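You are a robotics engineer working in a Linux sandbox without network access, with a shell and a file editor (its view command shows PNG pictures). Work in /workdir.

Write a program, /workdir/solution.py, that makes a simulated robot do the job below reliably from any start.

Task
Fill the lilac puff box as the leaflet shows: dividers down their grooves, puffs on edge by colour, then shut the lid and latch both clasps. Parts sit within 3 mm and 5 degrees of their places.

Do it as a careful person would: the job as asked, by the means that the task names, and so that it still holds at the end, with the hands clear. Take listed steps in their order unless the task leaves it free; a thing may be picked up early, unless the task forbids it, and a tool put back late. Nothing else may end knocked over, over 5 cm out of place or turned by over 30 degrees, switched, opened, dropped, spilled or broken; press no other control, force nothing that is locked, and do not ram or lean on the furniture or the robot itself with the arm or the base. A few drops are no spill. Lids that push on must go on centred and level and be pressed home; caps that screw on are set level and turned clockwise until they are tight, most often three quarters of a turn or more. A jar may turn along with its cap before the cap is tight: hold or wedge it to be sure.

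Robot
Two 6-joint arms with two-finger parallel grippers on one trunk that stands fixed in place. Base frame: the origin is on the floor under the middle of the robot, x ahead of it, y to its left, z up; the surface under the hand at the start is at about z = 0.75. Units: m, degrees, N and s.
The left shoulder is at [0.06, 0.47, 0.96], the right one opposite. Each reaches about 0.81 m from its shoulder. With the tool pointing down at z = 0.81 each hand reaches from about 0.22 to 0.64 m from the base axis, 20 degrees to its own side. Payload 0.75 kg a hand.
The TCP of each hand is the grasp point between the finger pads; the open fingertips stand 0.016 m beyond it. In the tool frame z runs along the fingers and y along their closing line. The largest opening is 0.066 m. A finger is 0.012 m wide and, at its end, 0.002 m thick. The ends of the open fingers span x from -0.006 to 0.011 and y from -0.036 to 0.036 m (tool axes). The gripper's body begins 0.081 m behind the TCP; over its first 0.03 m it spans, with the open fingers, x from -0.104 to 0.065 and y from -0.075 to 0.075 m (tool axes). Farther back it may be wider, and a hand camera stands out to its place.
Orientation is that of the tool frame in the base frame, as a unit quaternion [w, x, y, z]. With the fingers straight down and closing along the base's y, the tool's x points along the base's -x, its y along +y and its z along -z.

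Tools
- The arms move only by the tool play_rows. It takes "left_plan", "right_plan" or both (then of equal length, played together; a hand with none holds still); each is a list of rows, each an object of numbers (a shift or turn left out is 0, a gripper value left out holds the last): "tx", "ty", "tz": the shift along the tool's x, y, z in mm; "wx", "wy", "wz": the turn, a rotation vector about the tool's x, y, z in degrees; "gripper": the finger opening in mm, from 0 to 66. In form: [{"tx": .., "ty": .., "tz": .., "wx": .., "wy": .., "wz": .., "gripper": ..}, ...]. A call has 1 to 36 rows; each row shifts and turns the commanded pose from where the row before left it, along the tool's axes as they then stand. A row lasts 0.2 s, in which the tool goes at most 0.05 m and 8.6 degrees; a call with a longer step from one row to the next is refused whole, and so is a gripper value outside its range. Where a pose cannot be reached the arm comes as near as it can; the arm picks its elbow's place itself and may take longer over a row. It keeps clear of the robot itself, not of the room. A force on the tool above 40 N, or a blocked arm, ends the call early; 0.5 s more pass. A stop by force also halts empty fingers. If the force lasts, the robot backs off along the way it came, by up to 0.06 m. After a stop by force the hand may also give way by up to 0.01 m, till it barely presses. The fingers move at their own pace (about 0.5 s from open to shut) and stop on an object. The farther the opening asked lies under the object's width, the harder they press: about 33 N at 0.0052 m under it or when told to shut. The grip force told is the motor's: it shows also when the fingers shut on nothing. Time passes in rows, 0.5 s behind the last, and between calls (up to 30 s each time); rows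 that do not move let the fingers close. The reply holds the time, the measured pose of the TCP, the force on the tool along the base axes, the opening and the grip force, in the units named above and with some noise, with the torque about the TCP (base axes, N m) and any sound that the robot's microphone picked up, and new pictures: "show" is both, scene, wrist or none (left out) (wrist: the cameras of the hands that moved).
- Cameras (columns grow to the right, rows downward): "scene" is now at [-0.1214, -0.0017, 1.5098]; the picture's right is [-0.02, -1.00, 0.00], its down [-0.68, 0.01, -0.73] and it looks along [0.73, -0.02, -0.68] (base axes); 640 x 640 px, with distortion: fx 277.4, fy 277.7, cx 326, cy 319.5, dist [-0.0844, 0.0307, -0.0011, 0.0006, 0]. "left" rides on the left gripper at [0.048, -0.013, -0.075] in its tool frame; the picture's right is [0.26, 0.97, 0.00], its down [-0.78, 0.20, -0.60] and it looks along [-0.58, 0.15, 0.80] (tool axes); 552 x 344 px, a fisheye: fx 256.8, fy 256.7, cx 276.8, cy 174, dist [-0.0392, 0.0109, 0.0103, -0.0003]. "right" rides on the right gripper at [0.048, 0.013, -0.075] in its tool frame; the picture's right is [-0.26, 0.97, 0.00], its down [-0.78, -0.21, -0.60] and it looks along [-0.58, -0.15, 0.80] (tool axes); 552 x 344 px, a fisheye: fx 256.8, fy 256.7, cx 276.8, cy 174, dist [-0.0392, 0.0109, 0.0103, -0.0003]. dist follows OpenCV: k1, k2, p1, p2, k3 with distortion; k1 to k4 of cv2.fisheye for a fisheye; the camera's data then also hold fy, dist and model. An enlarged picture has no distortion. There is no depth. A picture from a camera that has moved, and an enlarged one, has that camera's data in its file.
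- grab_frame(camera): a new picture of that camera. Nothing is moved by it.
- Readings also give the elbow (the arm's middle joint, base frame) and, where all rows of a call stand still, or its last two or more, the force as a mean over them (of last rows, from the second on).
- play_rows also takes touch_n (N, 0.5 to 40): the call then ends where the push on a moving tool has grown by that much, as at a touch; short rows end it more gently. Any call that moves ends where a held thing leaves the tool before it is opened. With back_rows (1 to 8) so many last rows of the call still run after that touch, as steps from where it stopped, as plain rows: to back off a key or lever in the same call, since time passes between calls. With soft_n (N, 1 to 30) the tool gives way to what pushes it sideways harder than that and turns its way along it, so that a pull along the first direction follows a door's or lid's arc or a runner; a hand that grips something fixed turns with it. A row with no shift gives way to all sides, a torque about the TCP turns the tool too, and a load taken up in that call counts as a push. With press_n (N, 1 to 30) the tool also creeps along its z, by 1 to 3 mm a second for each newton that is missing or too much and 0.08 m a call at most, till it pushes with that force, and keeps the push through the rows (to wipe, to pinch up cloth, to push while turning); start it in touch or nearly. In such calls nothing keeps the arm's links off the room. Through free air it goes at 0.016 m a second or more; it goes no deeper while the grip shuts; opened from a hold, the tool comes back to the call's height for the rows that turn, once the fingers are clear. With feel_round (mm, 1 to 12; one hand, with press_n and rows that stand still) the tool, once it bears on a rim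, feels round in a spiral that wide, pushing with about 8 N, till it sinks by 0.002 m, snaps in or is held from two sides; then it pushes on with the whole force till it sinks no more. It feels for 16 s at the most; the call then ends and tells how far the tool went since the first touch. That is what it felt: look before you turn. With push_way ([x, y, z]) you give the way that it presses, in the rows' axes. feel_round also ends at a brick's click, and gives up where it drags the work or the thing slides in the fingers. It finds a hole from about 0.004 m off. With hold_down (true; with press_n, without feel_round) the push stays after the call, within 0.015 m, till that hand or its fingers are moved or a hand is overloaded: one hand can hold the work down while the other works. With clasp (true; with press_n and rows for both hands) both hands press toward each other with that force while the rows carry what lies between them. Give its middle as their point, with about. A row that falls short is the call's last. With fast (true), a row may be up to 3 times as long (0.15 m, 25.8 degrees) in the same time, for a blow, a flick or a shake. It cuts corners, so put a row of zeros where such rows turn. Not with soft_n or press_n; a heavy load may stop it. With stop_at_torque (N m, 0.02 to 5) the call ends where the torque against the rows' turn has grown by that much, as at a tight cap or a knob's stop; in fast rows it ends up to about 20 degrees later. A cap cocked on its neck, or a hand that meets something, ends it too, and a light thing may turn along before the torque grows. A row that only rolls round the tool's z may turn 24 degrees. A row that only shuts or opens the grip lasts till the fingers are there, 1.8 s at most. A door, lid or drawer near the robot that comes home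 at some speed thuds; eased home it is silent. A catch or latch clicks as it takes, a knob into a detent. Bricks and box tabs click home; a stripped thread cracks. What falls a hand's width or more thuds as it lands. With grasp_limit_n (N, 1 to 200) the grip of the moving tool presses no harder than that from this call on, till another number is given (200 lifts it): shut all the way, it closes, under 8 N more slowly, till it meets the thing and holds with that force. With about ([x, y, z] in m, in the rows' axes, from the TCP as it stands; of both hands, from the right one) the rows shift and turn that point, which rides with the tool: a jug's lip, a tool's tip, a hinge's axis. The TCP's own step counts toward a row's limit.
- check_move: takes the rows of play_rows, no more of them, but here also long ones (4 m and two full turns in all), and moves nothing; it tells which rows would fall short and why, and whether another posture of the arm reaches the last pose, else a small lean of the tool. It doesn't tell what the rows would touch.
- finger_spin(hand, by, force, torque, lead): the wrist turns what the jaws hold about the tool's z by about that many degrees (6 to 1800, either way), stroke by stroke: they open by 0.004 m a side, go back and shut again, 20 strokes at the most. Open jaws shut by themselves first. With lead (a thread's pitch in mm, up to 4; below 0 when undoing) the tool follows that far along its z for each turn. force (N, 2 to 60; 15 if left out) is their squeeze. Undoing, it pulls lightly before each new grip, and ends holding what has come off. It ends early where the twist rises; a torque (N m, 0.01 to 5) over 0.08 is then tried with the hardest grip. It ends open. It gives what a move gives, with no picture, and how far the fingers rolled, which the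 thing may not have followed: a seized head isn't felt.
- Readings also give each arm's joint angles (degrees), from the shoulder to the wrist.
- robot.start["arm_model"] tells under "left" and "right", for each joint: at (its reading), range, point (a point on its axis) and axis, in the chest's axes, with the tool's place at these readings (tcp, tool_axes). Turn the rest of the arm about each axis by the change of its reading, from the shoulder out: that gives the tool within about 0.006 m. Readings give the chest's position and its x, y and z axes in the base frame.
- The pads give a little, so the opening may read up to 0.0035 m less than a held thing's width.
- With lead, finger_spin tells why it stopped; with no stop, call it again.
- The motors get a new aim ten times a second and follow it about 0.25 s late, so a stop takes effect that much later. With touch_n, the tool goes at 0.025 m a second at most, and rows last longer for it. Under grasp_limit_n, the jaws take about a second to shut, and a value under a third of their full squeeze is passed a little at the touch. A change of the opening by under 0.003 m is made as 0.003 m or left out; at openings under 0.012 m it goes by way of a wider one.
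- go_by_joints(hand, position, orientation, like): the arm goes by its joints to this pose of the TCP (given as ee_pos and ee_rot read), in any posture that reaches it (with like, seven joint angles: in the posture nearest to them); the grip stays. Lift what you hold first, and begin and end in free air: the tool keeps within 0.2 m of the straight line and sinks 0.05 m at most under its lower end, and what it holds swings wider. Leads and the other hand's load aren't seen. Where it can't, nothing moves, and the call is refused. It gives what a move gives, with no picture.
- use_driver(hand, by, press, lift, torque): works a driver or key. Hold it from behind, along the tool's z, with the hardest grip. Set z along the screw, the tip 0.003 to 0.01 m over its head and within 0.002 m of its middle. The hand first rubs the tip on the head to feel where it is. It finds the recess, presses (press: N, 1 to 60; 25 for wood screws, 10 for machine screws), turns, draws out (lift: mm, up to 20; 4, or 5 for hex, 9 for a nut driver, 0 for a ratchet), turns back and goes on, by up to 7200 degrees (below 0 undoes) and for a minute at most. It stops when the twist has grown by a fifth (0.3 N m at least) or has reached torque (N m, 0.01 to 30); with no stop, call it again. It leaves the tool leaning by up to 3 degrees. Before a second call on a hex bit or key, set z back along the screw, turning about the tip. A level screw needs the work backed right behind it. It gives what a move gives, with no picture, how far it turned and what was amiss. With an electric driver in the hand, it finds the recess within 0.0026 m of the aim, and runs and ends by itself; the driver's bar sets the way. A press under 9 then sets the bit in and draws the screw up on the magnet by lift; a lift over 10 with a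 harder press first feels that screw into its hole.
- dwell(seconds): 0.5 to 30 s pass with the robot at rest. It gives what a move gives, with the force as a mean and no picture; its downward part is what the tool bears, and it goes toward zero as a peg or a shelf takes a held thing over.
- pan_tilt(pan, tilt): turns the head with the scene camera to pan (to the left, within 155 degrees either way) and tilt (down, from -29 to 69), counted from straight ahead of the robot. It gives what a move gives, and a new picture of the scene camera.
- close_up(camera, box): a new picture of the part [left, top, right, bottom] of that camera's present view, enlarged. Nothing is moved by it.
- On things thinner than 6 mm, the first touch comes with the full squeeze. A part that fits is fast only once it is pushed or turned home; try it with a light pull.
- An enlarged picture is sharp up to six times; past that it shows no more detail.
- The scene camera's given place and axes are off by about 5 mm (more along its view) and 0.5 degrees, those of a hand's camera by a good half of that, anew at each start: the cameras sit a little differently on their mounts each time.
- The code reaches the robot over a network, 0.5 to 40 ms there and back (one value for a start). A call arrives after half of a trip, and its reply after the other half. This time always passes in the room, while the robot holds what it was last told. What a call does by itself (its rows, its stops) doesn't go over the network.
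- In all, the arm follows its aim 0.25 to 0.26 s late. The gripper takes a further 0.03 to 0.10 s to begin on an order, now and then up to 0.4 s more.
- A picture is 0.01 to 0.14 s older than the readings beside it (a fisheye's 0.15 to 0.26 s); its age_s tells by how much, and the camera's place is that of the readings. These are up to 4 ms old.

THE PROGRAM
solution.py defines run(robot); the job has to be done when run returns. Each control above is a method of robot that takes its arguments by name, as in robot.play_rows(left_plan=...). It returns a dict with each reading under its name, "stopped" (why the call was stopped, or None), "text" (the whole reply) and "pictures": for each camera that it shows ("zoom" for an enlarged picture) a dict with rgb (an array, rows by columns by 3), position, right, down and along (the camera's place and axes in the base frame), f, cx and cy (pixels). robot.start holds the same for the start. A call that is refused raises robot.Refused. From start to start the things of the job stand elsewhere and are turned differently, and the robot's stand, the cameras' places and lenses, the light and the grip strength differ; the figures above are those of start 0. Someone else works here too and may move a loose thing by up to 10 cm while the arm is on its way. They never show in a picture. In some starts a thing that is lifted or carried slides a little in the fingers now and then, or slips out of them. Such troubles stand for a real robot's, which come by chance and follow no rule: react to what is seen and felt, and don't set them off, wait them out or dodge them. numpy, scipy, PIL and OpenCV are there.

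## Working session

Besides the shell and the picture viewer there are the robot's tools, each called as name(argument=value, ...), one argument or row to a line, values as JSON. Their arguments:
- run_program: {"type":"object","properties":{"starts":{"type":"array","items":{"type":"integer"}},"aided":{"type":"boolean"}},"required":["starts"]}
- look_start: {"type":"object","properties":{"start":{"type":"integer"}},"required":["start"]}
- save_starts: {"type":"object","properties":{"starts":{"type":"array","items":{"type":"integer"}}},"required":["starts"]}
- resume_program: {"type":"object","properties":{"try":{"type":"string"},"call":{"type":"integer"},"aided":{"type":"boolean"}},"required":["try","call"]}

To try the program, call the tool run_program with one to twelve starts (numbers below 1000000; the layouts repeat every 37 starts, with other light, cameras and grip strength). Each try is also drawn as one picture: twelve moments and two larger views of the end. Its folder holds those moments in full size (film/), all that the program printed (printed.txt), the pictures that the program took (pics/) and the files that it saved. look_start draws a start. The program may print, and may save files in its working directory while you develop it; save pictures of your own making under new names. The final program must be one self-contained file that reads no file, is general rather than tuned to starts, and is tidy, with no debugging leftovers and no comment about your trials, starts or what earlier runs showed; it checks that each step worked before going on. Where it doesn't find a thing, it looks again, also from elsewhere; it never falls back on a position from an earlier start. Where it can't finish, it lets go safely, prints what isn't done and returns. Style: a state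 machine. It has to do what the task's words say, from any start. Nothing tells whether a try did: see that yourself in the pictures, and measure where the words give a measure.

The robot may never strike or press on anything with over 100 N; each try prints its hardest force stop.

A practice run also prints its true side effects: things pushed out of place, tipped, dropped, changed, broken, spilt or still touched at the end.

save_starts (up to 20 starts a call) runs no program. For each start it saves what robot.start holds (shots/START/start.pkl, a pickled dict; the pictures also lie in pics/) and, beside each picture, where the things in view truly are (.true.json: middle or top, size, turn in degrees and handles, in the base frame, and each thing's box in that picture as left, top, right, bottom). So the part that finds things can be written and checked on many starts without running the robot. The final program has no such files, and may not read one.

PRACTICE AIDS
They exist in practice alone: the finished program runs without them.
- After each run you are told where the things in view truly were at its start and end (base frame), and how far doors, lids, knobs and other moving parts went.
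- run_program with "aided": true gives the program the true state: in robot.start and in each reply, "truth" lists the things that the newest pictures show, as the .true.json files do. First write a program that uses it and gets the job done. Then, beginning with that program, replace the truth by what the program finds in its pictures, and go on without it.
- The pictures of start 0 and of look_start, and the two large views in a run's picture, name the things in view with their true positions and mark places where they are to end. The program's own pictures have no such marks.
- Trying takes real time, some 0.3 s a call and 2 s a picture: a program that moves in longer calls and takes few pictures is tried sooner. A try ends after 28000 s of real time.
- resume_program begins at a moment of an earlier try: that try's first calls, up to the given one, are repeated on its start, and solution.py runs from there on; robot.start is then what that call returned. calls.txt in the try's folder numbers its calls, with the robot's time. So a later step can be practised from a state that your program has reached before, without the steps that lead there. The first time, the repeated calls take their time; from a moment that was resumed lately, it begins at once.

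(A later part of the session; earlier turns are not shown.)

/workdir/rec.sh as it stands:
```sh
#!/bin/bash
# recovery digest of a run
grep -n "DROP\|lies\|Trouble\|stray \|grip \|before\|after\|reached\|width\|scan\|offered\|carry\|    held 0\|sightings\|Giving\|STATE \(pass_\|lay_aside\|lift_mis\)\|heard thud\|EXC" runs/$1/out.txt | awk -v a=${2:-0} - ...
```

run_program(
  starts=[0,2,3,4,12,15],
  aided=true,
)

```text
start 0: the program ran to its end; ended at 287 s after 194 calls; force stops 0; side effects: none; picture: runs/050_start0/film.png
truly, at the start (base frame, m): lilac puff box middle [0.388, 0.049, 0.779], turned -95.0 degrees; divider middle [0.305, 0.407, 0.785], turned -95.0 degrees; divider middle [0.302, 0.369, 0.785], turned -95.0 degrees; divider middle [0.299, 0.331, 0.785], turned -95.0 degrees; divider middle [0.295, 0.293, 0.785], turned -95.0 degrees; divider middle [0.292, 0.255, 0.785], turned -95.0 degrees; brown cushion puff middle [0.38, -0.189, 0.785], turned 18.0 degrees; brown cushion puff middle [0.504, -0.313, 0.785], turned 18.0 degrees; purple cushion puff middle [0.336, -0.312, 0.785], turned 18.0 degrees; purple cushion puff middle [0.473, -0.214, 0.785], turned 18.0 degrees; pink cushion puff middle [0.428, -0.338, 0.785], turned 18.0 degrees; pink cushion puff middle [0.304, -0.213, 0.785], turned 18.0 degrees; yellow cushion puff middle [0.396, -0.238, 0.785], turned 18.0 degrees; yellow cushion puff middle [0.488, -0.264, 0.785], turned 18.0 degrees; green cushion puff middle [0.32, -0.263, 0.785], turned 18.0 degrees; green cushion puff middle [0.412, -0.288, 0.785], turned 18.0 degrees
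truly, at the end (base frame, m): lilac puff box middle [0.379, 0.051, 0.779], turned -95.0 degrees; divider middle [0.389, 0.138, 0.781], turned -95.0 degrees; divider middle [0.384, 0.094, 0.781], turned -95.0 degrees; divider middle [0.381, 0.051, 0.781], turned -95.0 degrees; divider middle [0.377, 0.008, 0.781], turned -95.0 degrees; divider middle [0.374, -0.036, 0.781], turned -95.0 degrees; brown cushion puff middle [0.38, -0.189, 0.785], turned 18.0 degrees; brown cushion puff middle [0.504, -0.313, 0.785], turned 18.0 degrees; purple cushion puff middle [0.336, -0.312, 0.785], turned 18.0 degrees; purple cushion puff middle [0.473, -0.214, 0.785], turned 18.0 degrees; pink cushion puff middle [0.428, -0.338, 0.785], turned 18.0 degrees; pink cushion puff middle [0.304, -0.213, 0.785], turned 18.0 degrees; yellow cushion puff middle [0.396, -0.238, 0.785], turned 18.0 degrees; yellow cushion puff middle [0.488, -0.264, 0.785], turned 18.0 degrees; green cushion puff middle [0.32, -0.263, 0.785], turned 18.0 degrees; green cushion puff middle [0.412, -0.288, 0.785], turned 18.0 degrees
DROP divider in seat_divider left at [-118.2  197.2  115.8] [-0.4  0.3  0.5]
Trouble: the divider has left the fingers
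DROP divider in seat_divider left at [-114.6  267.1   86.2] [-0.2 -0.1  0.8]
Trouble: the divider has left the fingers
Trouble: the left arm has not followed its path
Done dividers {0, 1, 2, 3, 4}
Done score: n 15 worst P1 478.6 P3 422.9 P5 404.7 yaw 23

start 2: the program ran to its end; ended at 278 s after 152 calls; force stops 0; side effects: pb box is still touched; picture: runs/050_start2/film.png
truly, at the start (base frame, m): lilac puff box middle [0.406, 0.065, 0.779], turned -95.0 degrees; divider middle [0.465, 0.418, 0.785], turned -80.0 degrees; divider middle [0.471, 0.381, 0.785], turned -80.0 degrees; divider middle [0.478, 0.343, 0.785], turned -80.0 degrees; divider middle [0.484, 0.306, 0.785], turned -80.0 degrees; divider middle [0.491, 0.268, 0.785], turned -80.0 degrees; brown cushion puff middle [0.353, -0.143, 0.785], turned -8.0 degrees; brown cushion puff middle [0.411, -0.309, 0.785], turned -8.0 degrees; purple cushion puff middle [0.259, -0.235, 0.785], turned -8.0 degrees; purple cushion puff middle [0.425, -0.206, 0.785], turned -8.0 degrees; pink cushion puff middle [0.331, -0.298, 0.785], turned -8.0 degrees; pink cushion puff middle [0.274, -0.132, 0.785], turned -8.0 degrees; yellow cushion puff middle [0.346, -0.195, 0.785], turned -8.0 degrees; yellow cushion puff middle [0.418, -0.257, 0.785], turned -8.0 degrees; green cushion puff middle [0.267, -0.183, 0.785], turned -8.0 degrees; green cushion puff middle [0.339, -0.246, 0.785], turned -8.0 degrees
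truly, at the end (base frame, m): lilac puff box middle [0.261, 0.404, 1.008], turned -178.0 degrees; divider middle [0.465, 0.418, 0.785], turned -80.0 degrees; divider middle [0.471, 0.381, 0.785], turned -80.0 degrees; divider middle [0.478, 0.343, 0.785], turned -80.0 degrees; divider middle [0.484, 0.306, 0.785], turned -80.0 degrees; divider middle [0.346, 0.392, 0.984], turned -92.0 degrees; brown cushion puff middle [0.353, -0.143, 0.785], turned -8.0 degrees; brown cushion puff middle [0.411, -0.309, 0.785], turned -8.0 degrees; purple cushion puff middle [0.259, -0.235, 0.785], turned -8.0 degrees; purple cushion puff middle [0.425, -0.206, 0.785], turned -8.0 degrees; pink cushion puff middle [0.331, -0.298, 0.785], turned -8.0 degrees; pink cushion puff middle [0.274, -0.132, 0.785], turned -8.0 degrees; yellow cushion puff middle [0.346, -0.195, 0.785], turned -8.0 degrees; yellow cushion puff middle [0.418, -0.257, 0.785], turned -8.0 degrees; green cushion puff middle [0.267, -0.183, 0.785], turned -8.0 degrees; green cushion puff middle [0.339, -0.246, 0.785], turned -8.0 degrees
DROP divider in seat_divider left at [ 61.6 211.2  78.2] [-0.2 -0.2 14.6]
Trouble: the divider has left the fingers
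DROP divider in seat_divider left at [ -1.4 -88.2 113.9] [ 0.2 -6.9 -0.3]
Trouble: the divider has left the fingers
Trouble: the right arm cannot reach [0.41 0.09 0.89]
Giving up: fetching back a divider has failed 16 times
Not done: 5 dividers to set in, 12 puffs to set in place, 1 lid to shut, 2 clasps to latch
Done score: n 15 worst P0 715.7 P4 702.1 P6 680.1 yaw 10

start 3: the program ran to its end; ended at 458 s after 276 calls; force stops 0; side effects: pb divider2 on the floor; picture: runs/050_start3/film.png
truly, at the start (base frame, m): lilac puff box middle [0.416, 0.036, 0.779], turned -102.0 degrees; divider middle [0.476, 0.408, 0.785], turned -83.0 degrees; divider middle [0.481, 0.37, 0.785], turned -83.0 degrees; divider middle [0.485, 0.332, 0.785], turned -83.0 degrees; divider middle [0.49, 0.295, 0.785], turned -83.0 degrees; divider middle [0.495, 0.257, 0.785], turned -83.0 degrees; brown cushion puff middle [0.417, -0.184, 0.785], turned -15.0 degrees; brown cushion puff middle [0.455, -0.356, 0.785], turned -15.0 degrees; purple cushion puff middle [0.313, -0.265, 0.785], turned -15.0 degrees; purple cushion puff middle [0.481, -0.255, 0.785], turned -15.0 degrees; pink cushion puff middle [0.378, -0.335, 0.785], turned -15.0 degrees; pink cushion puff middle [0.34, -0.164, 0.785], turned -15.0 degrees; yellow cushion puff middle [0.404, -0.235, 0.785], turned -15.0 degrees; yellow cushion puff middle [0.468, -0.305, 0.785], turned -15.0 degrees; green cushion puff middle [0.327, -0.214, 0.785], turned -15.0 degrees; green cushion puff middle [0.391, -0.285, 0.785], turned -15.0 degrees
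truly, at the end (base frame, m): lilac puff box middle [0.397, 0.045, 0.779], turned -105.0 degrees; divider middle [0.476, 0.408, 0.785], turned -83.0 degrees; divider middle [0.48, 0.37, 0.785], turned -83.0 degrees; divider middle [0.098, 0.372, 0.001], turned 31.0 degrees; divider middle [0.39, 0.002, 0.781], turned -105.0 degrees; divider middle [0.378, -0.041, 0.781], turned -105.0 degrees; brown cushion puff middle [0.417, -0.184, 0.785], turned -15.0 degrees; brown cushion puff middle [0.455, -0.356, 0.785], turned -15.0 degrees; purple cushion puff middle [0.313, -0.265, 0.785], turned -15.0 degrees; purple cushion puff middle [0.481, -0.255, 0.785], turned -15.0 degrees; pink cushion puff middle [0.378, -0.335, 0.785], turned -15.0 degrees; pink cushion puff middle [0.34, -0.164, 0.785], turned -15.0 degrees; yellow cushion puff middle [0.404, -0.235, 0.785], turned -15.0 degrees; yellow cushion puff middle [0.468, -0.305, 0.785], turned -15.0 degrees; green cushion puff middle [0.327, -0.214, 0.785], turned -15.0 degrees; green cushion puff middle [0.391, -0.285, 0.785], turned -15.0 degrees
DROP divider in seat_divider left at [ -3.   -2.5 114.2] [ 0.2 -6.8 -0.2]
Trouble: the divider has left the fingers
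DROP divider in seat_divider left at [-70.1  21.   96.2] [-12.1  24.5  -3.2]
Trouble: the divider has left the fingers
Giving up: fetching back a divider has failed 16 times
Not done: 3 dividers to set in, 12 puffs to set in place, 1 lid to shut, 2 clasps to latch
Done score: n 15 worst D0 878.7 P1 499.1 P5 393.0 yaw 44

start 4: the program ran to its end; ended at 354 s after 227 calls; force stops 0; side effects: none; picture: runs/050_start4/film.png
truly, at the start (base frame, m): lilac puff box middle [0.348, 0.102, 0.779], turned -99.0 degrees; divider middle [0.296, 0.505, 0.785], turned -59.0 degrees; divider middle [0.315, 0.473, 0.785], turned -59.0 degrees; divider middle [0.335, 0.44, 0.785], turned -59.0 degrees; divider middle [0.355, 0.408, 0.785], turned -59.0 degrees; divider middle [0.374, 0.375, 0.785], turned -59.0 degrees; brown cushion puff middle [0.346, -0.131, 0.785], turned 21.0 degrees; brown cushion puff middle [0.477, -0.247, 0.785], turned 21.0 degrees; purple cushion puff middle [0.309, -0.257, 0.785], turned 21.0 degrees; purple cushion puff middle [0.439, -0.151, 0.785], turned 21.0 degrees; pink cushion puff middle [0.403, -0.277, 0.785], turned 21.0 degrees; pink cushion puff middle [0.271, -0.16, 0.785], turned 21.0 degrees; yellow cushion puff middle [0.365, -0.18, 0.785], turned 21.0 degrees; yellow cushion puff middle [0.458, -0.199, 0.785], turned 21.0 degrees; green cushion puff middle [0.29, -0.209, 0.785], turned 21.0 degrees; green cushion puff middle [0.384, -0.228, 0.785], turned 21.0 degrees
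truly, at the end (base frame, m): lilac puff box middle [0.334, 0.105, 0.779], turned -96.0 degrees; divider middle [0.345, 0.192, 0.781], turned -95.0 degrees; divider middle [0.342, 0.148, 0.781], turned -95.0 degrees; divider middle [0.337, 0.105, 0.781], turned 84.0 degrees; divider middle [0.332, 0.061, 0.781], turned -96.0 degrees; divider middle [0.328, 0.018, 0.781], turned -95.0 degrees; brown cushion puff middle [0.346, -0.131, 0.785], turned 21.0 degrees; brown cushion puff middle [0.477, -0.247, 0.785], turned 21.0 degrees; purple cushion puff middle [0.309, -0.257, 0.785], turned 21.0 degrees; purple cushion puff middle [0.439, -0.151, 0.785], turned 21.0 degrees; pink cushion puff middle [0.403, -0.277, 0.785], turned 21.0 degrees; pink cushion puff middle [0.271, -0.16, 0.785], turned 21.0 degrees; yellow cushion puff middle [0.365, -0.18, 0.785], turned 21.0 degrees; yellow cushion puff middle [0.458, -0.199, 0.785], turned 21.0 degrees; green cushion puff middle [0.29, -0.209, 0.785], turned 21.0 degrees; green cushion puff middle [0.384, -0.228, 0.785], turned 21.0 degrees
DROP divider in seat_divider left at [ -1.2  -1.2 112.7] [ 0.3 -6.9 -0.1]
Trouble: the divider has left the fingers
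DROP divider in seat_divider left at [-90.  395.6  85.9] [ 0.2  0.3 37.8]
Trouble: the divider has left the fingers
Done dividers {0, 1, 2, 3, 4}
Done score: n 15 worst P1 470.9 P3 420.0 P5 400.3 yaw 27

start 12: the program ran to its end; ended at 341 s after 194 calls; force stops 1, the hardest at 40 N; side effects: pb divider3 is still touched; picture: runs/050_start12/film.png
truly, at the start (base frame, m): lilac puff box middle [0.406, 0.113, 0.779], turned -91.0 degrees; divider middle [0.328, 0.476, 0.785], turned -56.0 degrees; divider middle [0.349, 0.445, 0.785], turned -56.0 degrees; divider middle [0.37, 0.413, 0.785], turned -56.0 degrees; divider middle [0.391, 0.381, 0.785], turned -56.0 degrees; divider middle [0.412, 0.35, 0.785], turned -56.0 degrees; brown cushion puff middle [0.427, -0.08, 0.785], turned -1.0 degrees; brown cushion puff middle [0.504, -0.238, 0.785], turned -1.0 degrees; purple cushion puff middle [0.345, -0.182, 0.785], turned -1.0 degrees; purple cushion puff middle [0.506, -0.134, 0.785], turned -1.0 degrees; pink cushion puff middle [0.424, -0.236, 0.785], turned -1.0 degrees; pink cushion puff middle [0.347, -0.078, 0.785], turned -1.0 degrees; yellow cushion puff middle [0.426, -0.132, 0.785], turned -1.0 degrees; yellow cushion puff middle [0.505, -0.186, 0.785], turned -1.0 degrees; green cushion puff middle [0.346, -0.13, 0.785], turned -1.0 degrees; green cushion puff middle [0.425, -0.184, 0.785], turned -1.0 degrees
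truly, at the end (base frame, m): lilac puff box middle [0.43, 0.08, 0.779], turned -93.0 degrees; divider middle [0.328, 0.476, 0.785], turned -56.0 degrees; divider middle [0.349, 0.444, 0.785], turned -56.0 degrees; divider middle [0.37, 0.413, 0.785], turned -56.0 degrees; divider middle [0.398, 0.404, 0.977], turned -167.0 degrees; divider middle [0.427, -0.007, 0.781], turned -93.0 degrees; brown cushion puff middle [0.431, -0.087, 0.785], turned -3.0 degrees; brown cushion puff middle [0.503, -0.246, 0.785], turned -3.0 degrees; purple cushion puff middle [0.345, -0.186, 0.785], turned -3.0 degrees; purple cushion puff middle [0.508, -0.142, 0.785], turned -3.0 degrees; pink cushion puff middle [0.423, -0.242, 0.785], turned -3.0 degrees; pink cushion puff middle [0.351, -0.082, 0.785], turned -3.0 degrees; yellow cushion puff middle [0.428, -0.139, 0.785], turned -3.0 degrees; yellow cushion puff middle [0.505, -0.194, 0.785], turned -3.0 degrees; green cushion puff middle [0.348, -0.134, 0.785], turned -3.0 degrees; green cushion puff middle [0.425, -0.19, 0.785], turned -3.0 degrees
DROP divider in seat_divider left at [ 17.2  29.2 117.4] [ 0.6 -5.1  7.5]
Trouble: the divider has left the fingers
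Trouble: the left arm was stopped: stopped in row 10 (left hand): the force on the tool passed its limit at 40 N (the readings are from after the stop); the commanded pose is now the measured one
Trouble: the offered divider does not show
Trouble: the offered divider does not show
Trouble: the offered divider does not show
Trouble: the offered divider does not show
Trouble: the right arm cannot reach [ 0.41 -0.06  1.  ]
Trouble: the right arm cannot reach [ 0.41 -0.06  1.  ]
Trouble: the right arm cannot reach [ 0.41 -0.06  1.  ]
Trouble: the right arm cannot reach [ 0.41 -0.06  1.  ]
Trouble: the right arm cannot reach [ 0.41 -0.06  1.  ]
Trouble: the right arm cannot reach [ 0.41 -0.06  1.  ]
Trouble: the right arm cannot reach [ 0.41 -0.06  1.  ]
Trouble: the right arm cannot reach [ 0.41 -0.06  1.  ]
Trouble: the right arm cannot reach [ 0.41 -0.06  1.  ]
Trouble: the right arm cannot reach [ 0.41 -0.06  1.  ]
Trouble: the right arm cannot reach [ 0.41 -0.06  1.  ]
Trouble: the right arm cannot reach [ 0.41 -0.06  1.  ]
Trouble: the right arm cannot reach [ 0.41 -0.06  1.  ]
Trouble: the right arm cannot reach [ 0.41 -0.06  1.  ]
Trouble: the right arm cannot reach [ 0.41 -0.06  1.  ]
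Trouble: the right arm cannot reach [ 0.41 -0.06  1.  ]
Trouble: the right arm cannot reach [ 0.41 -0.06  1.  ]
Trouble: the right arm cannot reach [ 0.41 -0.06  1.  ]
Trouble: the right arm cannot reach [ 0.41 -0.06  1.  ]
Trouble: the right arm cannot reach [ 0.41 -0.06  1.  ]
Not done: 4 dividers to set in, 12 puffs to set in place, 1 lid to shut, 2 clasps to latch
Done score: n 15 worst P1 432.0 P3 335.4 P5 335.2 yaw 37

start 15: the program ran to its end; ended at 545 s after 305 calls; force stops 4, the hardest at 48 N; side effects: none; picture: runs/050_start15/film.png
truly, at the start (base frame, m): lilac puff box middle [0.363, 0.079, 0.779], turned -102.0 degrees; divider middle [0.335, 0.459, 0.785], turned -75.0 degrees; divider middle [0.345, 0.422, 0.785], turned -75.0 degrees; divider middle [0.356, 0.386, 0.785], turned -75.0 degrees; divider middle [0.366, 0.349, 0.785], turned -75.0 degrees; divider middle [0.376, 0.312, 0.785], turned -75.0 degrees; brown cushion puff middle [0.355, -0.173, 0.785], turned -10.0 degrees; brown cushion puff middle [0.406, -0.341, 0.785], turned -10.0 degrees; purple cushion puff middle [0.258, -0.261, 0.785], turned -10.0 degrees; purple cushion puff middle [0.425, -0.239, 0.785], turned -10.0 degrees; pink cushion puff middle [0.327, -0.327, 0.785], turned -10.0 degrees; pink cushion puff middle [0.276, -0.159, 0.785], turned -10.0 degrees; yellow cushion puff middle [0.346, -0.224, 0.785], turned -10.0 degrees; yellow cushion puff middle [0.415, -0.29, 0.785], turned -10.0 degrees; green cushion puff middle [0.267, -0.21, 0.785], turned -10.0 degrees; green cushion puff middle [0.337, -0.275, 0.785], turned -10.0 degrees
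truly, at the end (base frame, m): lilac puff box middle [0.61, 0.177, 0.779], turned 91.0 degrees; divider middle [0.336, 0.457, 0.785], turned -75.0 degrees; divider middle [0.593, 0.12, 0.755], turned 179.0 degrees; divider middle [0.607, 0.177, 0.781], turned 91.0 degrees; divider middle [0.607, 0.221, 0.781], turned 91.0 degrees; divider middle [0.606, 0.264, 0.781], turned -90.0 degrees; brown cushion puff middle [0.355, -0.173, 0.785], turned -10.0 degrees; brown cushion puff middle [0.406, -0.341, 0.785], turned -10.0 degrees; purple cushion puff middle [0.258, -0.261, 0.785], turned -10.0 degrees; purple cushion puff middle [0.425, -0.239, 0.785], turned -10.0 degrees; pink cushion puff middle [0.327, -0.327, 0.785], turned -10.0 degrees; pink cushion puff middle [0.276, -0.159, 0.785], turned -10.0 degrees; yellow cushion puff middle [0.346, -0.224, 0.785], turned -10.0 degrees; yellow cushion puff middle [0.415, -0.29, 0.785], turned -10.0 degrees; green cushion puff middle [0.267, -0.21, 0.785], turned -10.0 degrees; green cushion puff middle [0.337, -0.275, 0.785], turned -10.0 degrees
DROP divider in seat_divider left at [  5.7 -56.1 116.9] [ 0.3 -6.3  2.6]
Trouble: the divider has left the fingers
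DROP divider in seat_divider left at [ -0.8  46.4 112.3] [ 0.  -6.4  0. ]
Trouble: the divider has left the fingers
Trouble: the left arm was stopped: stopped in row 8 (left hand): the force on the tool passed its limit at 46 N (the readings are from after the stop); the commanded pose is now the measured one
Trouble: the left arm was stopped: stopped in row 9 (left hand): the force on the tool passed its limit at 46 N (the readings are from after the stop); the commanded pose is now the measured one
Trouble: the left arm was stopped: stopped in row 10 (left hand): the force on the tool passed its limit at 44 N (the readings are from after the stop); the commanded pose is now the measured one
Trouble: the left arm was stopped: stopped in row 9 (left hand): the force on the tool passed its limit at 48 N (the readings are from after the stop); the commanded pose is now the measured one
Giving up: fetching back a divider has failed 16 times
Not done: 2 dividers to set in, 12 puffs to set in place, 1 lid to shut, 2 clasps to latch
Done score: n 15 worst P8 576.3 P8 559.3 P4 550.6 yaw 14
```

```bash
cd /workdir && for s in 0 4 2; do echo "== $s"; ./rec.sh 050_start$s 0 99999 230 | head -45; done
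```

```text
== 0
12:DROP divider in seat_divider left at [-118.2  197.2  115.8] [-0.4  0.3  0.5]
13:    lies divider [((-122, 348, 35), -89, 0), ((-121, 310, 35), -89, 0), ((-120, 272, 35), -89, 0), ((-120, 234, 35), -89, 0), ((-119, 196, 35), -89, 0)]
14:Trouble: the divider has left the fingers
19:  4 5    sightings [1.0, 1.0, 0.99, 0.98, 0.96, 0.86]
20:    stray 1.00 [-118.5  196.4   33.1] [0.  1.7 1.2] [-0.02  1.    0.  ]
59:DROP divider in seat_divider left at [-114.6  267.1   86.2] [-0.2 -0.1  0.8]
60:    lies divider [((-120, 345, 35), -89, 0), ((-120, 306, 35), -89, 0), ((-119, 268, 35), -89, 0), ((0, -45, 31), -90, 0), ((-1, -89, 31), -90, 0)]
61:Trouble: the divider has left the fingers
66:  20 21    sightings [0.92, 0.87, 0.6, 0.55, 0.5, 0.37]
67:    stray 0.86 [-247.5  264.5   13. ] [-49.7  53.7 -72.6] [ 0.38  0.11 -0.92]
68:    before divider [((-120, 345, 35), -89, 0), ((-120, 306, 35), -89, 0), ((-119, 268, 35), -89, 0), ((0, -45, 31), -90, 0), ((-1, -89, 31), -90, 0)]
70:    grip 94.7 63.6 [-248.8  292.4   14.6] [ 21.3 -13.7 -86.6] entry [0. 0. 0.]
71:Trouble: the left arm has not followed its path
80:  22 23    sightings [0.85, 0.81, 0.78, 0.78, 0.72, 0.6]
81:    stray 0.80 [-114.6  268.3   37.2] [-1.2 -0.6  0.7] [-0.01  1.   -0.02]
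== 4
46:DROP divider in seat_divider left at [ -1.2  -1.2 112.7] [ 0.3 -6.9 -0.1]
47:    lies divider [((-115, 380, 35), -50, 0), ((-90, 351, 35), -50, 0), ((4, 38, 24), 0, 90), ((3, -51, 31), -91, 0), ((2, -94, 31), -91, 0)]
48:Trouble: the divider has left the fingers
53:  16 17    sightings [0.9, 0.9, 0.6, 0.6, 0.59, 0.58]
54:    stray 0.88 [-0.3 44.7 22.2] [-88.4 -19.5 -19. ] [ 0.41  0.   -0.91]
55:    before divider [((-111, 380, 35), -50, 0), ((-86, 352, 35), -50, 0), ((6, 38, 24), 0, 90), ((5, -51, 31), -91, 0), ((4, -94, 31), -91, 0)]
57:    grip 7.1 66.0 [25.5 44.8 32.9] [  0.1 -18.4   0.3] entry [0. 0. 0.]
60:    stray 0.74 [-1.2 -1.9 -3. ] [-2.1 -0.5 -4. ]
61:    grip 7.4 66.0 [21.2 45.4 35.9] [ -2.1 -20.7   0.1] entry [0. 0. 0.]
64:    stray 0.83 [ 2.4  3.2 -0.9] [2.3 0.5 4.6]
65:    grip 7.0 66.0 [25.9 44.6 32.2] [  0.2 -18.2   0.2] entry [0. 0. 0.]
68:    stray 0.80 [1.9 2.  0.6] [-0.2  0.5  3.6]
69:    reached [0.1 0.5 0.5] [-0.3  0.   0.2]
70:    width 0.0518
72:    held 0.87 [-1.9 -1.1  0. ] [ 0.9 -0.7 -4.6]
73:    after divider [((-112, 384, 35), -50, 0), ((-87, 355, 35), -50, 0), ((-14, 41, 124), 1, 90), ((-5, -49, 31), -87, 0), ((-3, -93, 31), -86, 0)]
74:    carry left [29.9 11.4 -0.2] [89.6  5.4  5. ] {0: np.float64(0.05168033802552448), 1: 0.05779151296415963, 2: 0.09007987764116632}
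75:STATE pass_divider call 108 t 167 goal 0
77:    offered 0.91 [-0.3  1.3 -2.4] [-2.2  0.8 -2.6]
79:    offered 0.76 [ 3.  -0.8 -3.4] [-2.1  0.2 -2.7]
81:    carry right [-0.6 -0.6  8.7] [  0.1 -13.2  -0.5] {0: 0.14019586957157248, 1: 0.09777780149815163, 2: 0.05557218833179711}
82:STATE pass_divider call 125 t 197 goal 2
84:    offered 0.70 [-0.6  0.2 -6.2] [ 2.   0.7 -1.9]
86:    offered 0.97 [-0.2  0.8 -7.5] [ 2.   1.4 -1.9]
88:    carry left [-16.   -0.2   8.5] [ -0.6 -13.9  -0.7] {0: 0.0, 1: 0.0, 2: 0.0}
124:DROP divider in seat_divider left at [-90.  395.6  85.9] [ 0.2  0.3 37.8]
125:    lies divider [((-81, 391, 35), -53, 0), ((6, 40, 31), -89, 0), ((6, -4, 31), 90, 180), ((7, -48, 31), -90, 0), ((6, -91, 31), -90, 0)]
126:Trouble: the divider has left the fingers
131:  40 41    sightings [0.82, 0.75, 0.68, 0.67, 0.56, 0.54]
132:    stray 0.82 [-90.8 398.2  34.9] [ 0.3  1.4 37.9] [-0.61  0.79  0.01]
== 2
12:DROP divider in seat_divider left at [ 61.6 211.2  78.2] [-0.2 -0.2 14.6]
13:    lies divider [((27, 354, 35), -75, 0), ((36, 318, 35), -75, 0), ((47, 280, 35), -75, 0), ((56, 244, 35), -75, 0), ((66, 206, 35), -75, 3)]
14:Trouble: the divider has left the fingers
19:  4 5    sightings [0.99, 0.99, 0.99, 0.99, 0.99, 0.9]
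20:    stray 0.99 [ 62.7 211.8  33.8] [ 2.4  2.6 15.7] [-0.27  0.96  0.05]
25:DROP divider in seat_divider left at [ -1.4 -88.2 113.9] [ 0.2 -6.9 -0.3]
26:    lies divider [((27, 354, 35), -75, 0), ((36, 318, 35), -75, 0), ((47, 280, 35), -75, 0), ((56, 244, 35), -75, 0), ((-1, 11, 5), 1, 90)]
27:Trouble: the divider has left the fingers
30:  8 9    sightings [1.0, 1.0, 1.0, 0.71, 0.65, 0.62]
31:    stray 0.96 [-7.  19.3 13.8] [-68.6 -64.   65.7] [-0.05  0.03 -1.  ]
32:    before divider [((27, 354, 35), -75, 0), ((36, 318, 35), -75, 0), ((47, 280, 35), -75, 0), ((56, 244, 35), -75, 0), ((-1, 11, 5), 1, 90)]
34:    grip 126.3 61.0 [-4.4 47.4 13.5] [ 14.7 -11.5  83.7] entry [0. 0. 0.]
35:Trouble: the right arm cannot reach [0.41 0.09 0.89]
44:  10 11    sightings [1.0, 1.0, 1.0, 1.0, 0.57, 0.5]
45:    stray 1.00 [-1.8 13.9  3. ] [-66.8  73.  -72.4] [-0.    0.01 -1.  ]
46:    before divider [((28, 355, 35), -75, 0), ((37, 318, 35), -75, 0), ((47, 281, 35), -75, 0), ((56, 245, 35), -75, 0), ((0, 11, 5), 1, 90)]
48:    grip 106.5 61.0 [ 0.5 41.9  2.2] [ 2.  -2.  85.3] entry [0. 0. 0.]
51:    stray 0.99 [ 0.7 -0.2  0.5] [ 0.2 -0.  -0.4]
52:    reached [  3.8  -4.3 -21.1] [1.6 0.9 0.1]
53:    width 0.0
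54:    after divider [((28, 355, 35), -75, 0), ((37, 318, 35), -75, 0), ((47, 281, 35), -75, 0), ((56, 245, 35), -75, 0), ((0, 15, 108), -26, 88)]
58:  13 14    sightings [0.66, 0.66, 0.65, 0.62, 0.6, 0.57]
59:    stray 0.59 [-162.    -4.7   76.5] [-47.3  91.8  99.4] [-0.79 -0.06  0.6 ]
63:  15 16    sightings [0.72, 0.72, 0.7, 0.69, 0.67, 0.61]
64:    stray 0.60 [128.7 283.7  44.3] [ 29.4 -91.8 -42.1] [0.08 0.7  0.71]
68:  17 18    sightings [0.29]
69:    stray 0.21 [ 63.3 212.3  39.9] [ 4.3 -7.4 11. ] [-0.19  0.98  0.06]
73:  19 20    sightings [0.63, 0.63, 0.59, 0.57, 0.56, 0.52]
74:    stray 0.54 [105.4 206.3  97.4] [ 27.1 -90.9 -57.7] [0.21 0.55 0.81]
78:  21 22    sightings [0.54, 0.53]
79:    stray 0.50 [ 20.  -52.7  63.7] [-50.6  50.7  -6.9] [-0.25  0.65 -0.72]
83:  23 24    sightings [0.62]
84:    stray 0.55 [-75.3 154.5  97.9] [ 44.1 -82.3 -21.7] [-0.21  0.71  0.67]
88:  25 26    sightings [0.56, 0.56, 0.56, 0.55, 0.54, 0.54]
89:    stray 0.37 [299.7 317.   68.2] [-71.  -51.3 -31.1] [ 0.78  0.27 -0.57]
93:  27 28    sightings [0.59, 0.57, 0.57, 0.56, 0.54, 0.53]
94:    stray 0.53 [81.7 51.3 45. ] [  -1.2 -101.5  -19. ] [0.19 0.96 0.21]
98:  29 30    sightings [0.68, 0.65, 0.63, 0.57, 0.56, 0.56]
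99:    stray 0.55 [294.4 187.7  38.5] [ -7.7 -65.4 -99.8] [ 0.78 -0.05  0.63]
103:  31 32    sightings [0.65, 0.6, 0.52]
104:    stray 0.51 [267.1 237.3  53.2] [-113.2 -123.6  -24.1] [0.99 0.07 0.08]
108:  33 34    sightings []
109:    stray 0.00 False False
113:  35 36    sightings [0.69, 0.68, 0.63, 0.63, 0.63]
114:    stray 0.48 [ 99.8 537.4  56.4] [-81.6 -59.3  50.7] [ 0.11 -0.01 -0.99]
```

```bash
cd /workdir && for s in 12 15 3; do echo "== $s"; ./rec.sh 050_start$s 0 99999 200 | grep -v sightings | head -42; done
```

```text
== 12
29:DROP divider in seat_divider left at [ 17.2  29.2 117.4] [ 0.6 -5.1  7.5]
30:    lies divider [((-93, 349, 35), -54, 0), ((-71, 319, 35), -54, 0), ((-49, 287, 35), -54, 0), ((21, 152, 6), -54, 86), ((-3, -99, 31), -90, 0)]
31:Trouble: the divider has left the fingers
37:    stray 0.56 [133.3 199.6  72.5] [-22.2 -46.1 -93.4] [ 0.96 -0.04  0.29]
42:    stray 0.91 [ 23.2 164.7   2.2] [-86.5   4.8   4.2] [-0.1   0.06 -0.99]
43:    before divider [((-91, 350, 35), -55, 0), ((-69, 319, 35), -55, 0), ((-47, 288, 35), -55, 0), ((22, 152, 6), -55, 86), ((-3, -99, 31), -91, 0)]
45:    grip 536.6 61.0 [ -4.1 164.8   4.2] [-53.7  -4.7 170.1] entry [0. 0. 0.]
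46:  stopped stopped in row 10 (left hand): the force on the tool passed its limit at 40 N (the readings are from after the stop); the commanded pose is now the measured one
47:Trouble: the left arm was stopped: stopped in row 10 (left hand): the force on the tool passed its limit at 40 N (the readings are from after the stop); the commanded pose is now the measured one
57:    stray 1.00 [-25.5 200.7   3.8] [-84.4  -0.6   7.7] [-0.08  0.09 -0.99]
58:    before divider [((-157, 372, 35), -49, 0), ((-132, 344, 35), -49, 0), ((-107, 315, 35), -49, 0), ((-24, 188, 6), -49, 86), ((-4, -80, 31), -90, 0)]
60:    grip 11.5 66.0 [-53.3 198.1   4.9] [5.7 0.8 5.1] entry [0. 0. 0.]
63:    stray 0.99 [-2.1  1.   1.7] [-0.4  0.4 -0.6]
64:    reached [0.2 1.7 0.5] [-0.1  0.2 -0.1]
65:    width 0.0535
67:    held 0.69 [ 0.1 -2.9  0.7] [-8.8  0.1 -1.4]
68:    after divider [((-157, 372, 35), -49, 0), ((-132, 343, 35), -49, 0), ((-107, 315, 35), -49, 0), ((-36, 174, 120), -39, 86), ((3, -94, 31), -86, 0)]
69:    carry left [-26.9   3.8  -0.3] [100.   -1.8  -1.2] {0: 0.05869757429097555, 1: 0.09036702838820276, 2: 0.12334935004865877, 3: 0.157470301504398}
70:STATE pass_divider call 93 t 160 goal 0
72:    offered 0.76 [ -4.3  -2.1 -13.1] [-15.   -7.6   0.1]
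74:    offered 0.17 [ -4.4  -2.9 -12.7] [-14.8  -7.5   1. ]
75:Trouble: the offered divider does not show
81:    carry left [-26.9   3.8  -0.3] [100.   -1.8  -1.2] {0: 0.05869757429097555, 1: 0.09036702838820276, 2: 0.12334935004865877, 3: 0.157470301504398}
82:STATE pass_divider call 109 t 196 goal 0
84:    offered 0.74 [  4.2  -1.9 -18.8] [-13.3   8.5   0.8]
86:    offered 0.31 [  3.1  -2.4 -18. ] [-10.3   9.   -2.6]
87:Trouble: the offered divider does not show
93:    carry left [-26.9   3.8  -0.3] [100.   -1.8  -1.2] {0: 0.05869757429097555, 1: 0.09036702838820276, 2: 0.12334935004865877, 3: 0.157470301504398}
94:STATE pass_divider call 124 t 232 goal 0
96:    offered 0.54 [-0.1 -3.6  1.7] [-2.3 -0.1 -0.9]
97:Trouble: the offered divider does not show
103:    carry left [-26.9   3.8  -0.3] [100.   -1.8  -1.2] {0: 0.05869757429097555, 1: 0.09036702838820276, 2: 0.12334935004865877, 3: 0.157470301504398}
104:STATE pass_divider call 137 t 266 goal 0
106:    offered 0.81 [-7.5  2.7 -2.6] [-14.3 -10.    0.4]
108:    offered 0.32 [-5.4 -0.3 -1.3] [-17.7 -10.3   0.9]
109:Trouble: the offered divider does not show
111:Trouble: the right arm cannot reach [ 0.41 -0.06  1.  ]
113:Trouble: the right arm cannot reach [ 0.41 -0.06  1.  ]
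115:Trouble: the right arm cannot reach [ 0.41 -0.06  1.  ]
117:Trouble: the right arm cannot reach [ 0.41 -0.06  1.  ]
119:Trouble: the right arm cannot reach [ 0.41 -0.06  1.  ]
121:Trouble: the right arm cannot reach [ 0.41 -0.06  1.  ]
== 15
12:DROP divider in seat_divider left at [  5.7 -56.1 116.9] [ 0.3 -6.3  2.6]
13:    lies divider [((-111, 358, 35), -63, 0), ((-93, 324, 35), -63, 0), ((-75, 290, 35), -63, 0), ((-58, 257, 35), -63, 0), ((-1, 51, 24), 2, 90)]
14:Trouble: the divider has left the fingers
20:    stray 0.87 [-0.6 57.1 21. ] [-89.2  17.3  20.5] [-0.41 -0.02 -0.91]
21:    before divider [((-108, 358, 35), -63, 0), ((-90, 324, 35), -63, 0), ((-73, 290, 35), -63, 0), ((-55, 257, 35), -63, 0), ((1, 51, 24), 2, 90)]
23:    grip 6.7 66.0 [-26.5  56.2  31.5] [-0.6 20.2  2. ] entry [0. 0. 0.]
26:    stray 1.00 [-0.9 -0.3 -0.3] [ 0.2 -0.1  0.2]
27:    reached [ 2.4 -0.1  2. ] [-0.3  0.3 -0.2]
28:    width 0.0514
31:    after divider [((-107, 358, 35), -63, 0), ((-89, 324, 35), -63, 0), ((-72, 290, 35), -63, 0), ((-54, 257, 35), -63, 0), ((23, 51, 127), 2, 90)]
32:    carry left [-30.7  14.2  -0.1] [90.  -3.9 -3.2] {0: np.float64(0.021863820253428746), 1: np.float64(0.05224467258811001), 2: 0.05372966529813494, 3: 0.08927962577640935, 4: 0.12577196614886033}
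33:STATE pass_divider call 46 t 80 goal 0
35:    offered 0.90 [-2.6  0.1 -0.8] [ 0.7  0.4 -1.2]
37:    offered 0.75 [-3.8 -0.6 -0.4] [ 0.1  1.4 -1.3]
39:    carry right [-9.3  0.2  8. ] [ -0.2 -14.7  -0.3] {0: 0.12804742674253178, 1: 0.08536215925839674, 2: 0.04285757322684136, 3: 0.0005728144199225182, 4: 0.0}
93:DROP divider in seat_divider left at [ -0.8  46.4 112.3] [ 0.  -6.4  0. ]
94:    lies divider [((-145, 342, 35), -58, 0), ((15, 43, 5), -2, 90), ((0, -6, 31), -91, 0), ((-1, -50, 31), -91, 0), ((-2, -93, 31), 89, 180)]
95:Trouble: the divider has left the fingers
101:    stray 0.99 [16.  52.2  3.3] [-66.1  71.1 -67.9] [ 0.01  0.06 -1.  ]
102:    before divider [((-142, 343, 35), -58, 0), ((18, 44, 5), -2, 90), ((2, -5, 31), -91, 0), ((2, -49, 31), -91, 0), ((1, -92, 31), 89, 180)]
104:    grip 380.1 61.0 [15.6 24.6  0.8] [ 15.  -15.9  88.1] entry [0. 0. 0.]
107:    stray 0.62 [ 6.6 -4.4  2.2] [-3.3  0.7 -3.8]
108:  stopped stopped in row 8 (left hand): the force on the tool passed its limit at 46 N (the readings are from after the stop); the commanded pose is now the measured one
109:Trouble: the left arm was stopped: stopped in row 8 (left hand): the force on the tool passed its limit at 46 N (the readings are from after the stop); the commanded pose is now the measured one
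119:    stray 0.97 [15.6 51.3  2.4] [-68.   70.5 -70.7] [ 0.01  0.   -1.  ]
120:    before divider [((-140, 348, 35), -59, 0), ((17, 46, 5), -2, 90), ((2, -4, 31), -91, 0), ((2, -49, 31), -91, 0), ((0, -93, 31), 89, 180)]
122:    grip 354.5 61.0 [14.7 23.5  1.3] [ 11.5  10.6 -91.3] entry [0. 0. 0.]
125:    stray 1.00 [ 0.4  0.5 -2.1] [-4.8  0.2 -0.5]
126:  stopped stopped in row 9 (left hand): the force on the tool passed its limit at 46 N (the readings are from after the stop); the commanded pose is now the measured one
127:Trouble: the left arm was stopped: stopped in row 9 (left hand): the force on the tool passed its limit at 46 N (the readings are from after the stop); the commanded pose is now the measured one
137:    stray 0.98 [15.7 51.2  2.4] [-68.3  70.6 -70.6] [ 0.  0. -1.]
138:    before divider [((-148, 347, 35), -59, 0), ((18, 47, 5), -3, 90), ((3, -4, 31), -92, 0), ((1, -49, 31), -92, 0), ((0, -92, 31), 88, 180)]
140:    grip 364.2 61.0 [14.8 23.5  1.4] [ 11.4  10.9 -91.3] entry [0. 0. 0.]
143:    stray 1.00 [ 1.5 -5.  -2.1] [-5.8  0.3 -0.7]
144:    grip 236.6 61.0 [ 7.4 22.3  6.7] [  1.7  10.5 -92.4] entry [0. 0. 0.]
147:    stray 1.00 [ 0.4 -1.7 -0.2] [-2.9 -0.1 -0.1]
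148:  stopped stopped in row 10 (left hand): the force on the tool passed its limit at 44 N (the readings are from after the stop); the commanded pose is now the measured one
149:Trouble: the left arm was stopped: stopped in row 10 (left hand): the force on the tool passed its limit at 44 N (the readings are from after the stop); the commanded pose is now the measured one
159:    stray 0.57 [209.2 284.8  52.4] [  25.8 -106.1  -48.7] [0.07 0.68 0.73]
164:    stray 0.57 [150.   69.1  81.2] [-65.1 -76.1 -96.3] [ 0.91 -0.23  0.36]
169:    stray 0.55 [ 78.4 -94.2 106.1] [ -98.   -62.7 -107. ] [ 0.73 -0.62  0.29]
174:    stray 0.57 [ 25.  172.4 109.8] [-67.4 -65.7  98. ] [-0.09 -0.32 -0.94]
== 3
64:DROP divider in seat_divider left at [ -3.   -2.5 114.2] [ 0.2 -6.8 -0.2]
65:    lies divider [((-13, 370, 35), -72, 0), ((-1, 333, 35), -72, 0), ((1, 5, 25), -6, 90), ((-1, -48, 31), -92, 0), ((-2, -91, 31), -91, 0)]
66:Trouble: the divider has left the fingers
72:    stray 1.00 [ 0.6  8.9 22.7] [-89.2 -17.  -23.6] [ 0.43 -0.03 -0.9 ]
73:    before divider [((-16, 373, 35), -71, 0), ((-5, 336, 35), -71, 0), ((-1, 8, 25), -5, 90), ((-2, -45, 31), -91, 0), ((-4, -88, 31), -90, 0)]
75:    grip 6.9 66.0 [26.  7. 34.] [ -0.7 -20.6  -4.3] entry [0. 0. 0.]
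78:    stray 0.86 [-0.8 -1.2  1.4] [0.  0.1 0.8]
79:    reached [-0.6  0.1 -1.6] [ 0.  -0.1 -0. ]
80:    width 0.0532
82:    held 0.98 [-0.1  1.8  0.2] [-0.4 -0.5 -2.5]
83:    after divider [((-16, 370, 35), -71, 0), ((-4, 334, 35), -71, 0), ((-19, 9, 118), -4, 90), ((-19, -45, 31), -93, 0), ((-21, -90, 31), -93, 0)]
84:    carry left [30.2  8.  -0.3] [90.   5.4  5. ] {0: 0.11767454355327167, 1: 0.14747768226376645, 2: 0.17864873364341072}
85:STATE pass_divider call 131 t 209 goal 0
87:    offered 0.94 [-0.6  3.9 -3.3] [ 0.1  1.6 -1.2]
89:    offered 0.91 [-0.1  2.5 -3.6] [-0.1  0.6 -1.4]
91:    carry right [-6.6 -0.6  9. ] [ -0.1 -12.8  -0.8] {0: 0.11488537024260959, 1: 0.07355319556969853, 2: 0.03258796107874129}
92:STATE pass_divider call 144 t 233 goal 2
94:    offered 0.83 [-0.4 -1.6 -4.3] [ 0.3 -0.3 -3. ]
96:    offered 0.88 [ 1.4 -2.9 -0.9] [-0.6 -1.2 -3.3]
98:    carry left [-9.8 -0.3  9.1] [  0.5 -13.5  -0.1] {0: 0.0, 1: 0.0, 2: 0.0}
100:  heard thud, thud, thud
101:DROP divider in seat_divider left at [-70.1  21.   96.2] [-12.1  24.5  -3.2]
102:    lies divider [((-16, 370, 35), -71, 0), ((-4, 334, 35), -71, 0), ((-379, 258, -749), 43, 90), ((-18, -45, 31), -93, 0), ((-21, -90, 31), -93, 0)]
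103:Trouble: the divider has left the fingers
109:    stray 0.57 [132.3   2.6  81.4] [ -49.6 -107.6 -102. ] [ 0.68 -0.01  0.73]
114:    stray 0.49 [ 80.1 152.7 119. ] [ 64.8 112.8   1.9] [0.7  0.59 0.4 ]
119:    stray 0.60 [ 2.6 88.  36.1] [ 2.4 -2.9 -3.5] [0.06 1.   0.04]
124:    stray 0.52 [-24.9 -28.1  73.9] [ 98.3  22.  143.5] [ 0.07 -0.97  0.25]
129:    stray 0.71 [ 71.2 190.8  98.6] [ 21.5  19.8 -46.3] [0.75 0.63 0.19]
130:    before divider [((-14, 370, 35), -69, 0), ((-1, 334, 35), -69, 0), ((-373, 246, -749), 45, 90), ((-2, -45, 31), -91, 0), ((-3, -89, 31), -91, 0)]
132:    grip 0.4 18.3 [ 70.9 188.2 108.5] [ 14.5   4.1 -48.7] entry [0. 0. 0.]
135:    stray 0.35 [ 0.2  0.7 -0.1] [-1.1  3.8  0.7]
136:    reached [ 0.2 -0.5  0.1] [0.1 0.2 0.1]
137:    width 0.0
138:    after divider [((-14, 370, 35), -69, 0), ((-1, 334, 35), -69, 0), ((-373, 246, -749), 45, 90), ((-2, -45, 31), -91, 0), ((-3, -89, 31), -91, 0)]
143:    stray 0.66 [281.6 315.1  89.3] [-53.3 -40.6   5.7] [ 0.22  0.61 -0.76]
148:    stray 0.65 [143.  235.9  83.2] [ -57.3 -106.3  -77.9] [0.85 0.18 0.49]
153:    stray 0.58 [194.  335.2 100.7] [-12.  -65.2 -88.6] [0.84 0.12 0.54]
158:    stray 0.33 [ 48.2 229.2  45.3] [ 10.6 -11.4  22.3] [-0.39  0.91  0.14]
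163:    stray 0.62 [151.8 417.9  78.7] [ -95.5 -120.2    0.8] [ 0.92  0.27 -0.29]
168:    stray 0.00 False False
173:    stray 0.62 [153.9 419.9  74.2] [ -92.1 -118.9   -0.6] [ 0.91  0.3  -0.3 ]
```

```bash
cd /workdir && sed -n 62,110p runs/050_start12/out.txt | cut -c1-170 | grep -n "match\|offered\|STATE\|held" ; cat mont.py
```

```text
1:  16    match
5:  17    match
6:    held 0.69 [ 0.1 -2.9  0.7] [-8.8  0.1 -1.4]
9:STATE pass_divider call 93 t 160 goal 0
10:  18    match
11:    offered 0.76 [ -4.3  -2.1 -13.1] [-15.   -7.6   0.1]
12:  19    match
13:    offered 0.17 [ -4.4  -2.9 -12.7] [-14.8  -7.5   1. ]
14:Trouble: the offered divider does not show
15:STATE regroup call 102 t 180 goal 0
16:STATE survey call 105 t 185 goal 0
21:STATE pass_divider call 109 t 196 goal 0
22:  20    match
23:    offered 0.74 [  4.2  -1.9 -18.8] [-13.3   8.5   0.8]
24:  21    match
25:    offered 0.31 [  3.1  -2.4 -18. ] [-10.3   9.   -2.6]
26:Trouble: the offered divider does not show
27:STATE regroup call 117 t 215 goal 0
28:STATE survey call 120 t 220 goal 0
33:STATE pass_divider call 124 t 232 goal 0
34:  22    match
35:    offered 0.54 [-0.1 -3.6  1.7] [-2.3 -0.1 -0.9]
36:Trouble: the offered divider does not show
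37:STATE regroup call 130 t 250 goal 0
38:STATE survey call 133 t 255 goal 0
43:STATE pass_divider call 137 t 266 goal 0
44:  23    match
45:    offered 0.81 [-7.5  2.7 -2.6] [-14.3 -10.    0.4]
46:  24    match
47:    offered 0.32 [-5.4 -0.3 -1.3] [-17.7 -10.3   0.9]
48:Trouble: the offered divider does not show
49:STATE regroup call 145 t 287 goal 0
import sys,cv2,numpy as np
def mont(files,out,cols=2,scale=1.0,gain=1.0,label=True):
    ims=[]
    for f in files:
        im=cv2.imread(f) if isinstance(f,str) else f
        if scale!=1: im=cv2.resize(im,None,fx=scale,fy=scale,interpolation=cv2.INTER_AREA if scale<1 else cv2.INTER_CUBIC)
        im=np.clip(im.astype(float)*gain,0,255).astype(np.uint8)
        if label and isinstance(f,str): cv2.putText(im,f.split('/')[-1][:-4],(3,12),0,0.45,(0,0,255),1)
        ims.append(im)
    h=max(i.shape[0] for i in ims); w=max(i.shape[1] for i in ims)
    rows=(len(ims)+cols-1)//cols
    M=np.zeros((rows*h,cols*w,3),np.uint8)
    for k,im in enumerate(ims):
        M[k//cols*h:k//cols*h+im.shape[0],k%cols*w:k%cols*w+im.shape[1]]=im
    cv2.imwrite(out,M)
if __name__=='__main__':
    mont(sys.argv[5:],sys.argv[1],int(sys.argv[2]),float(sys.argv[3]),float(sys.argv[4]))
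```

```bash
cd /workdir && python mont.py v/m.jpg 3 0.7 1 runs/050_start12/d01[789].jpg runs/050_start12/d02[034].jpg
```

```text
(no output)
```

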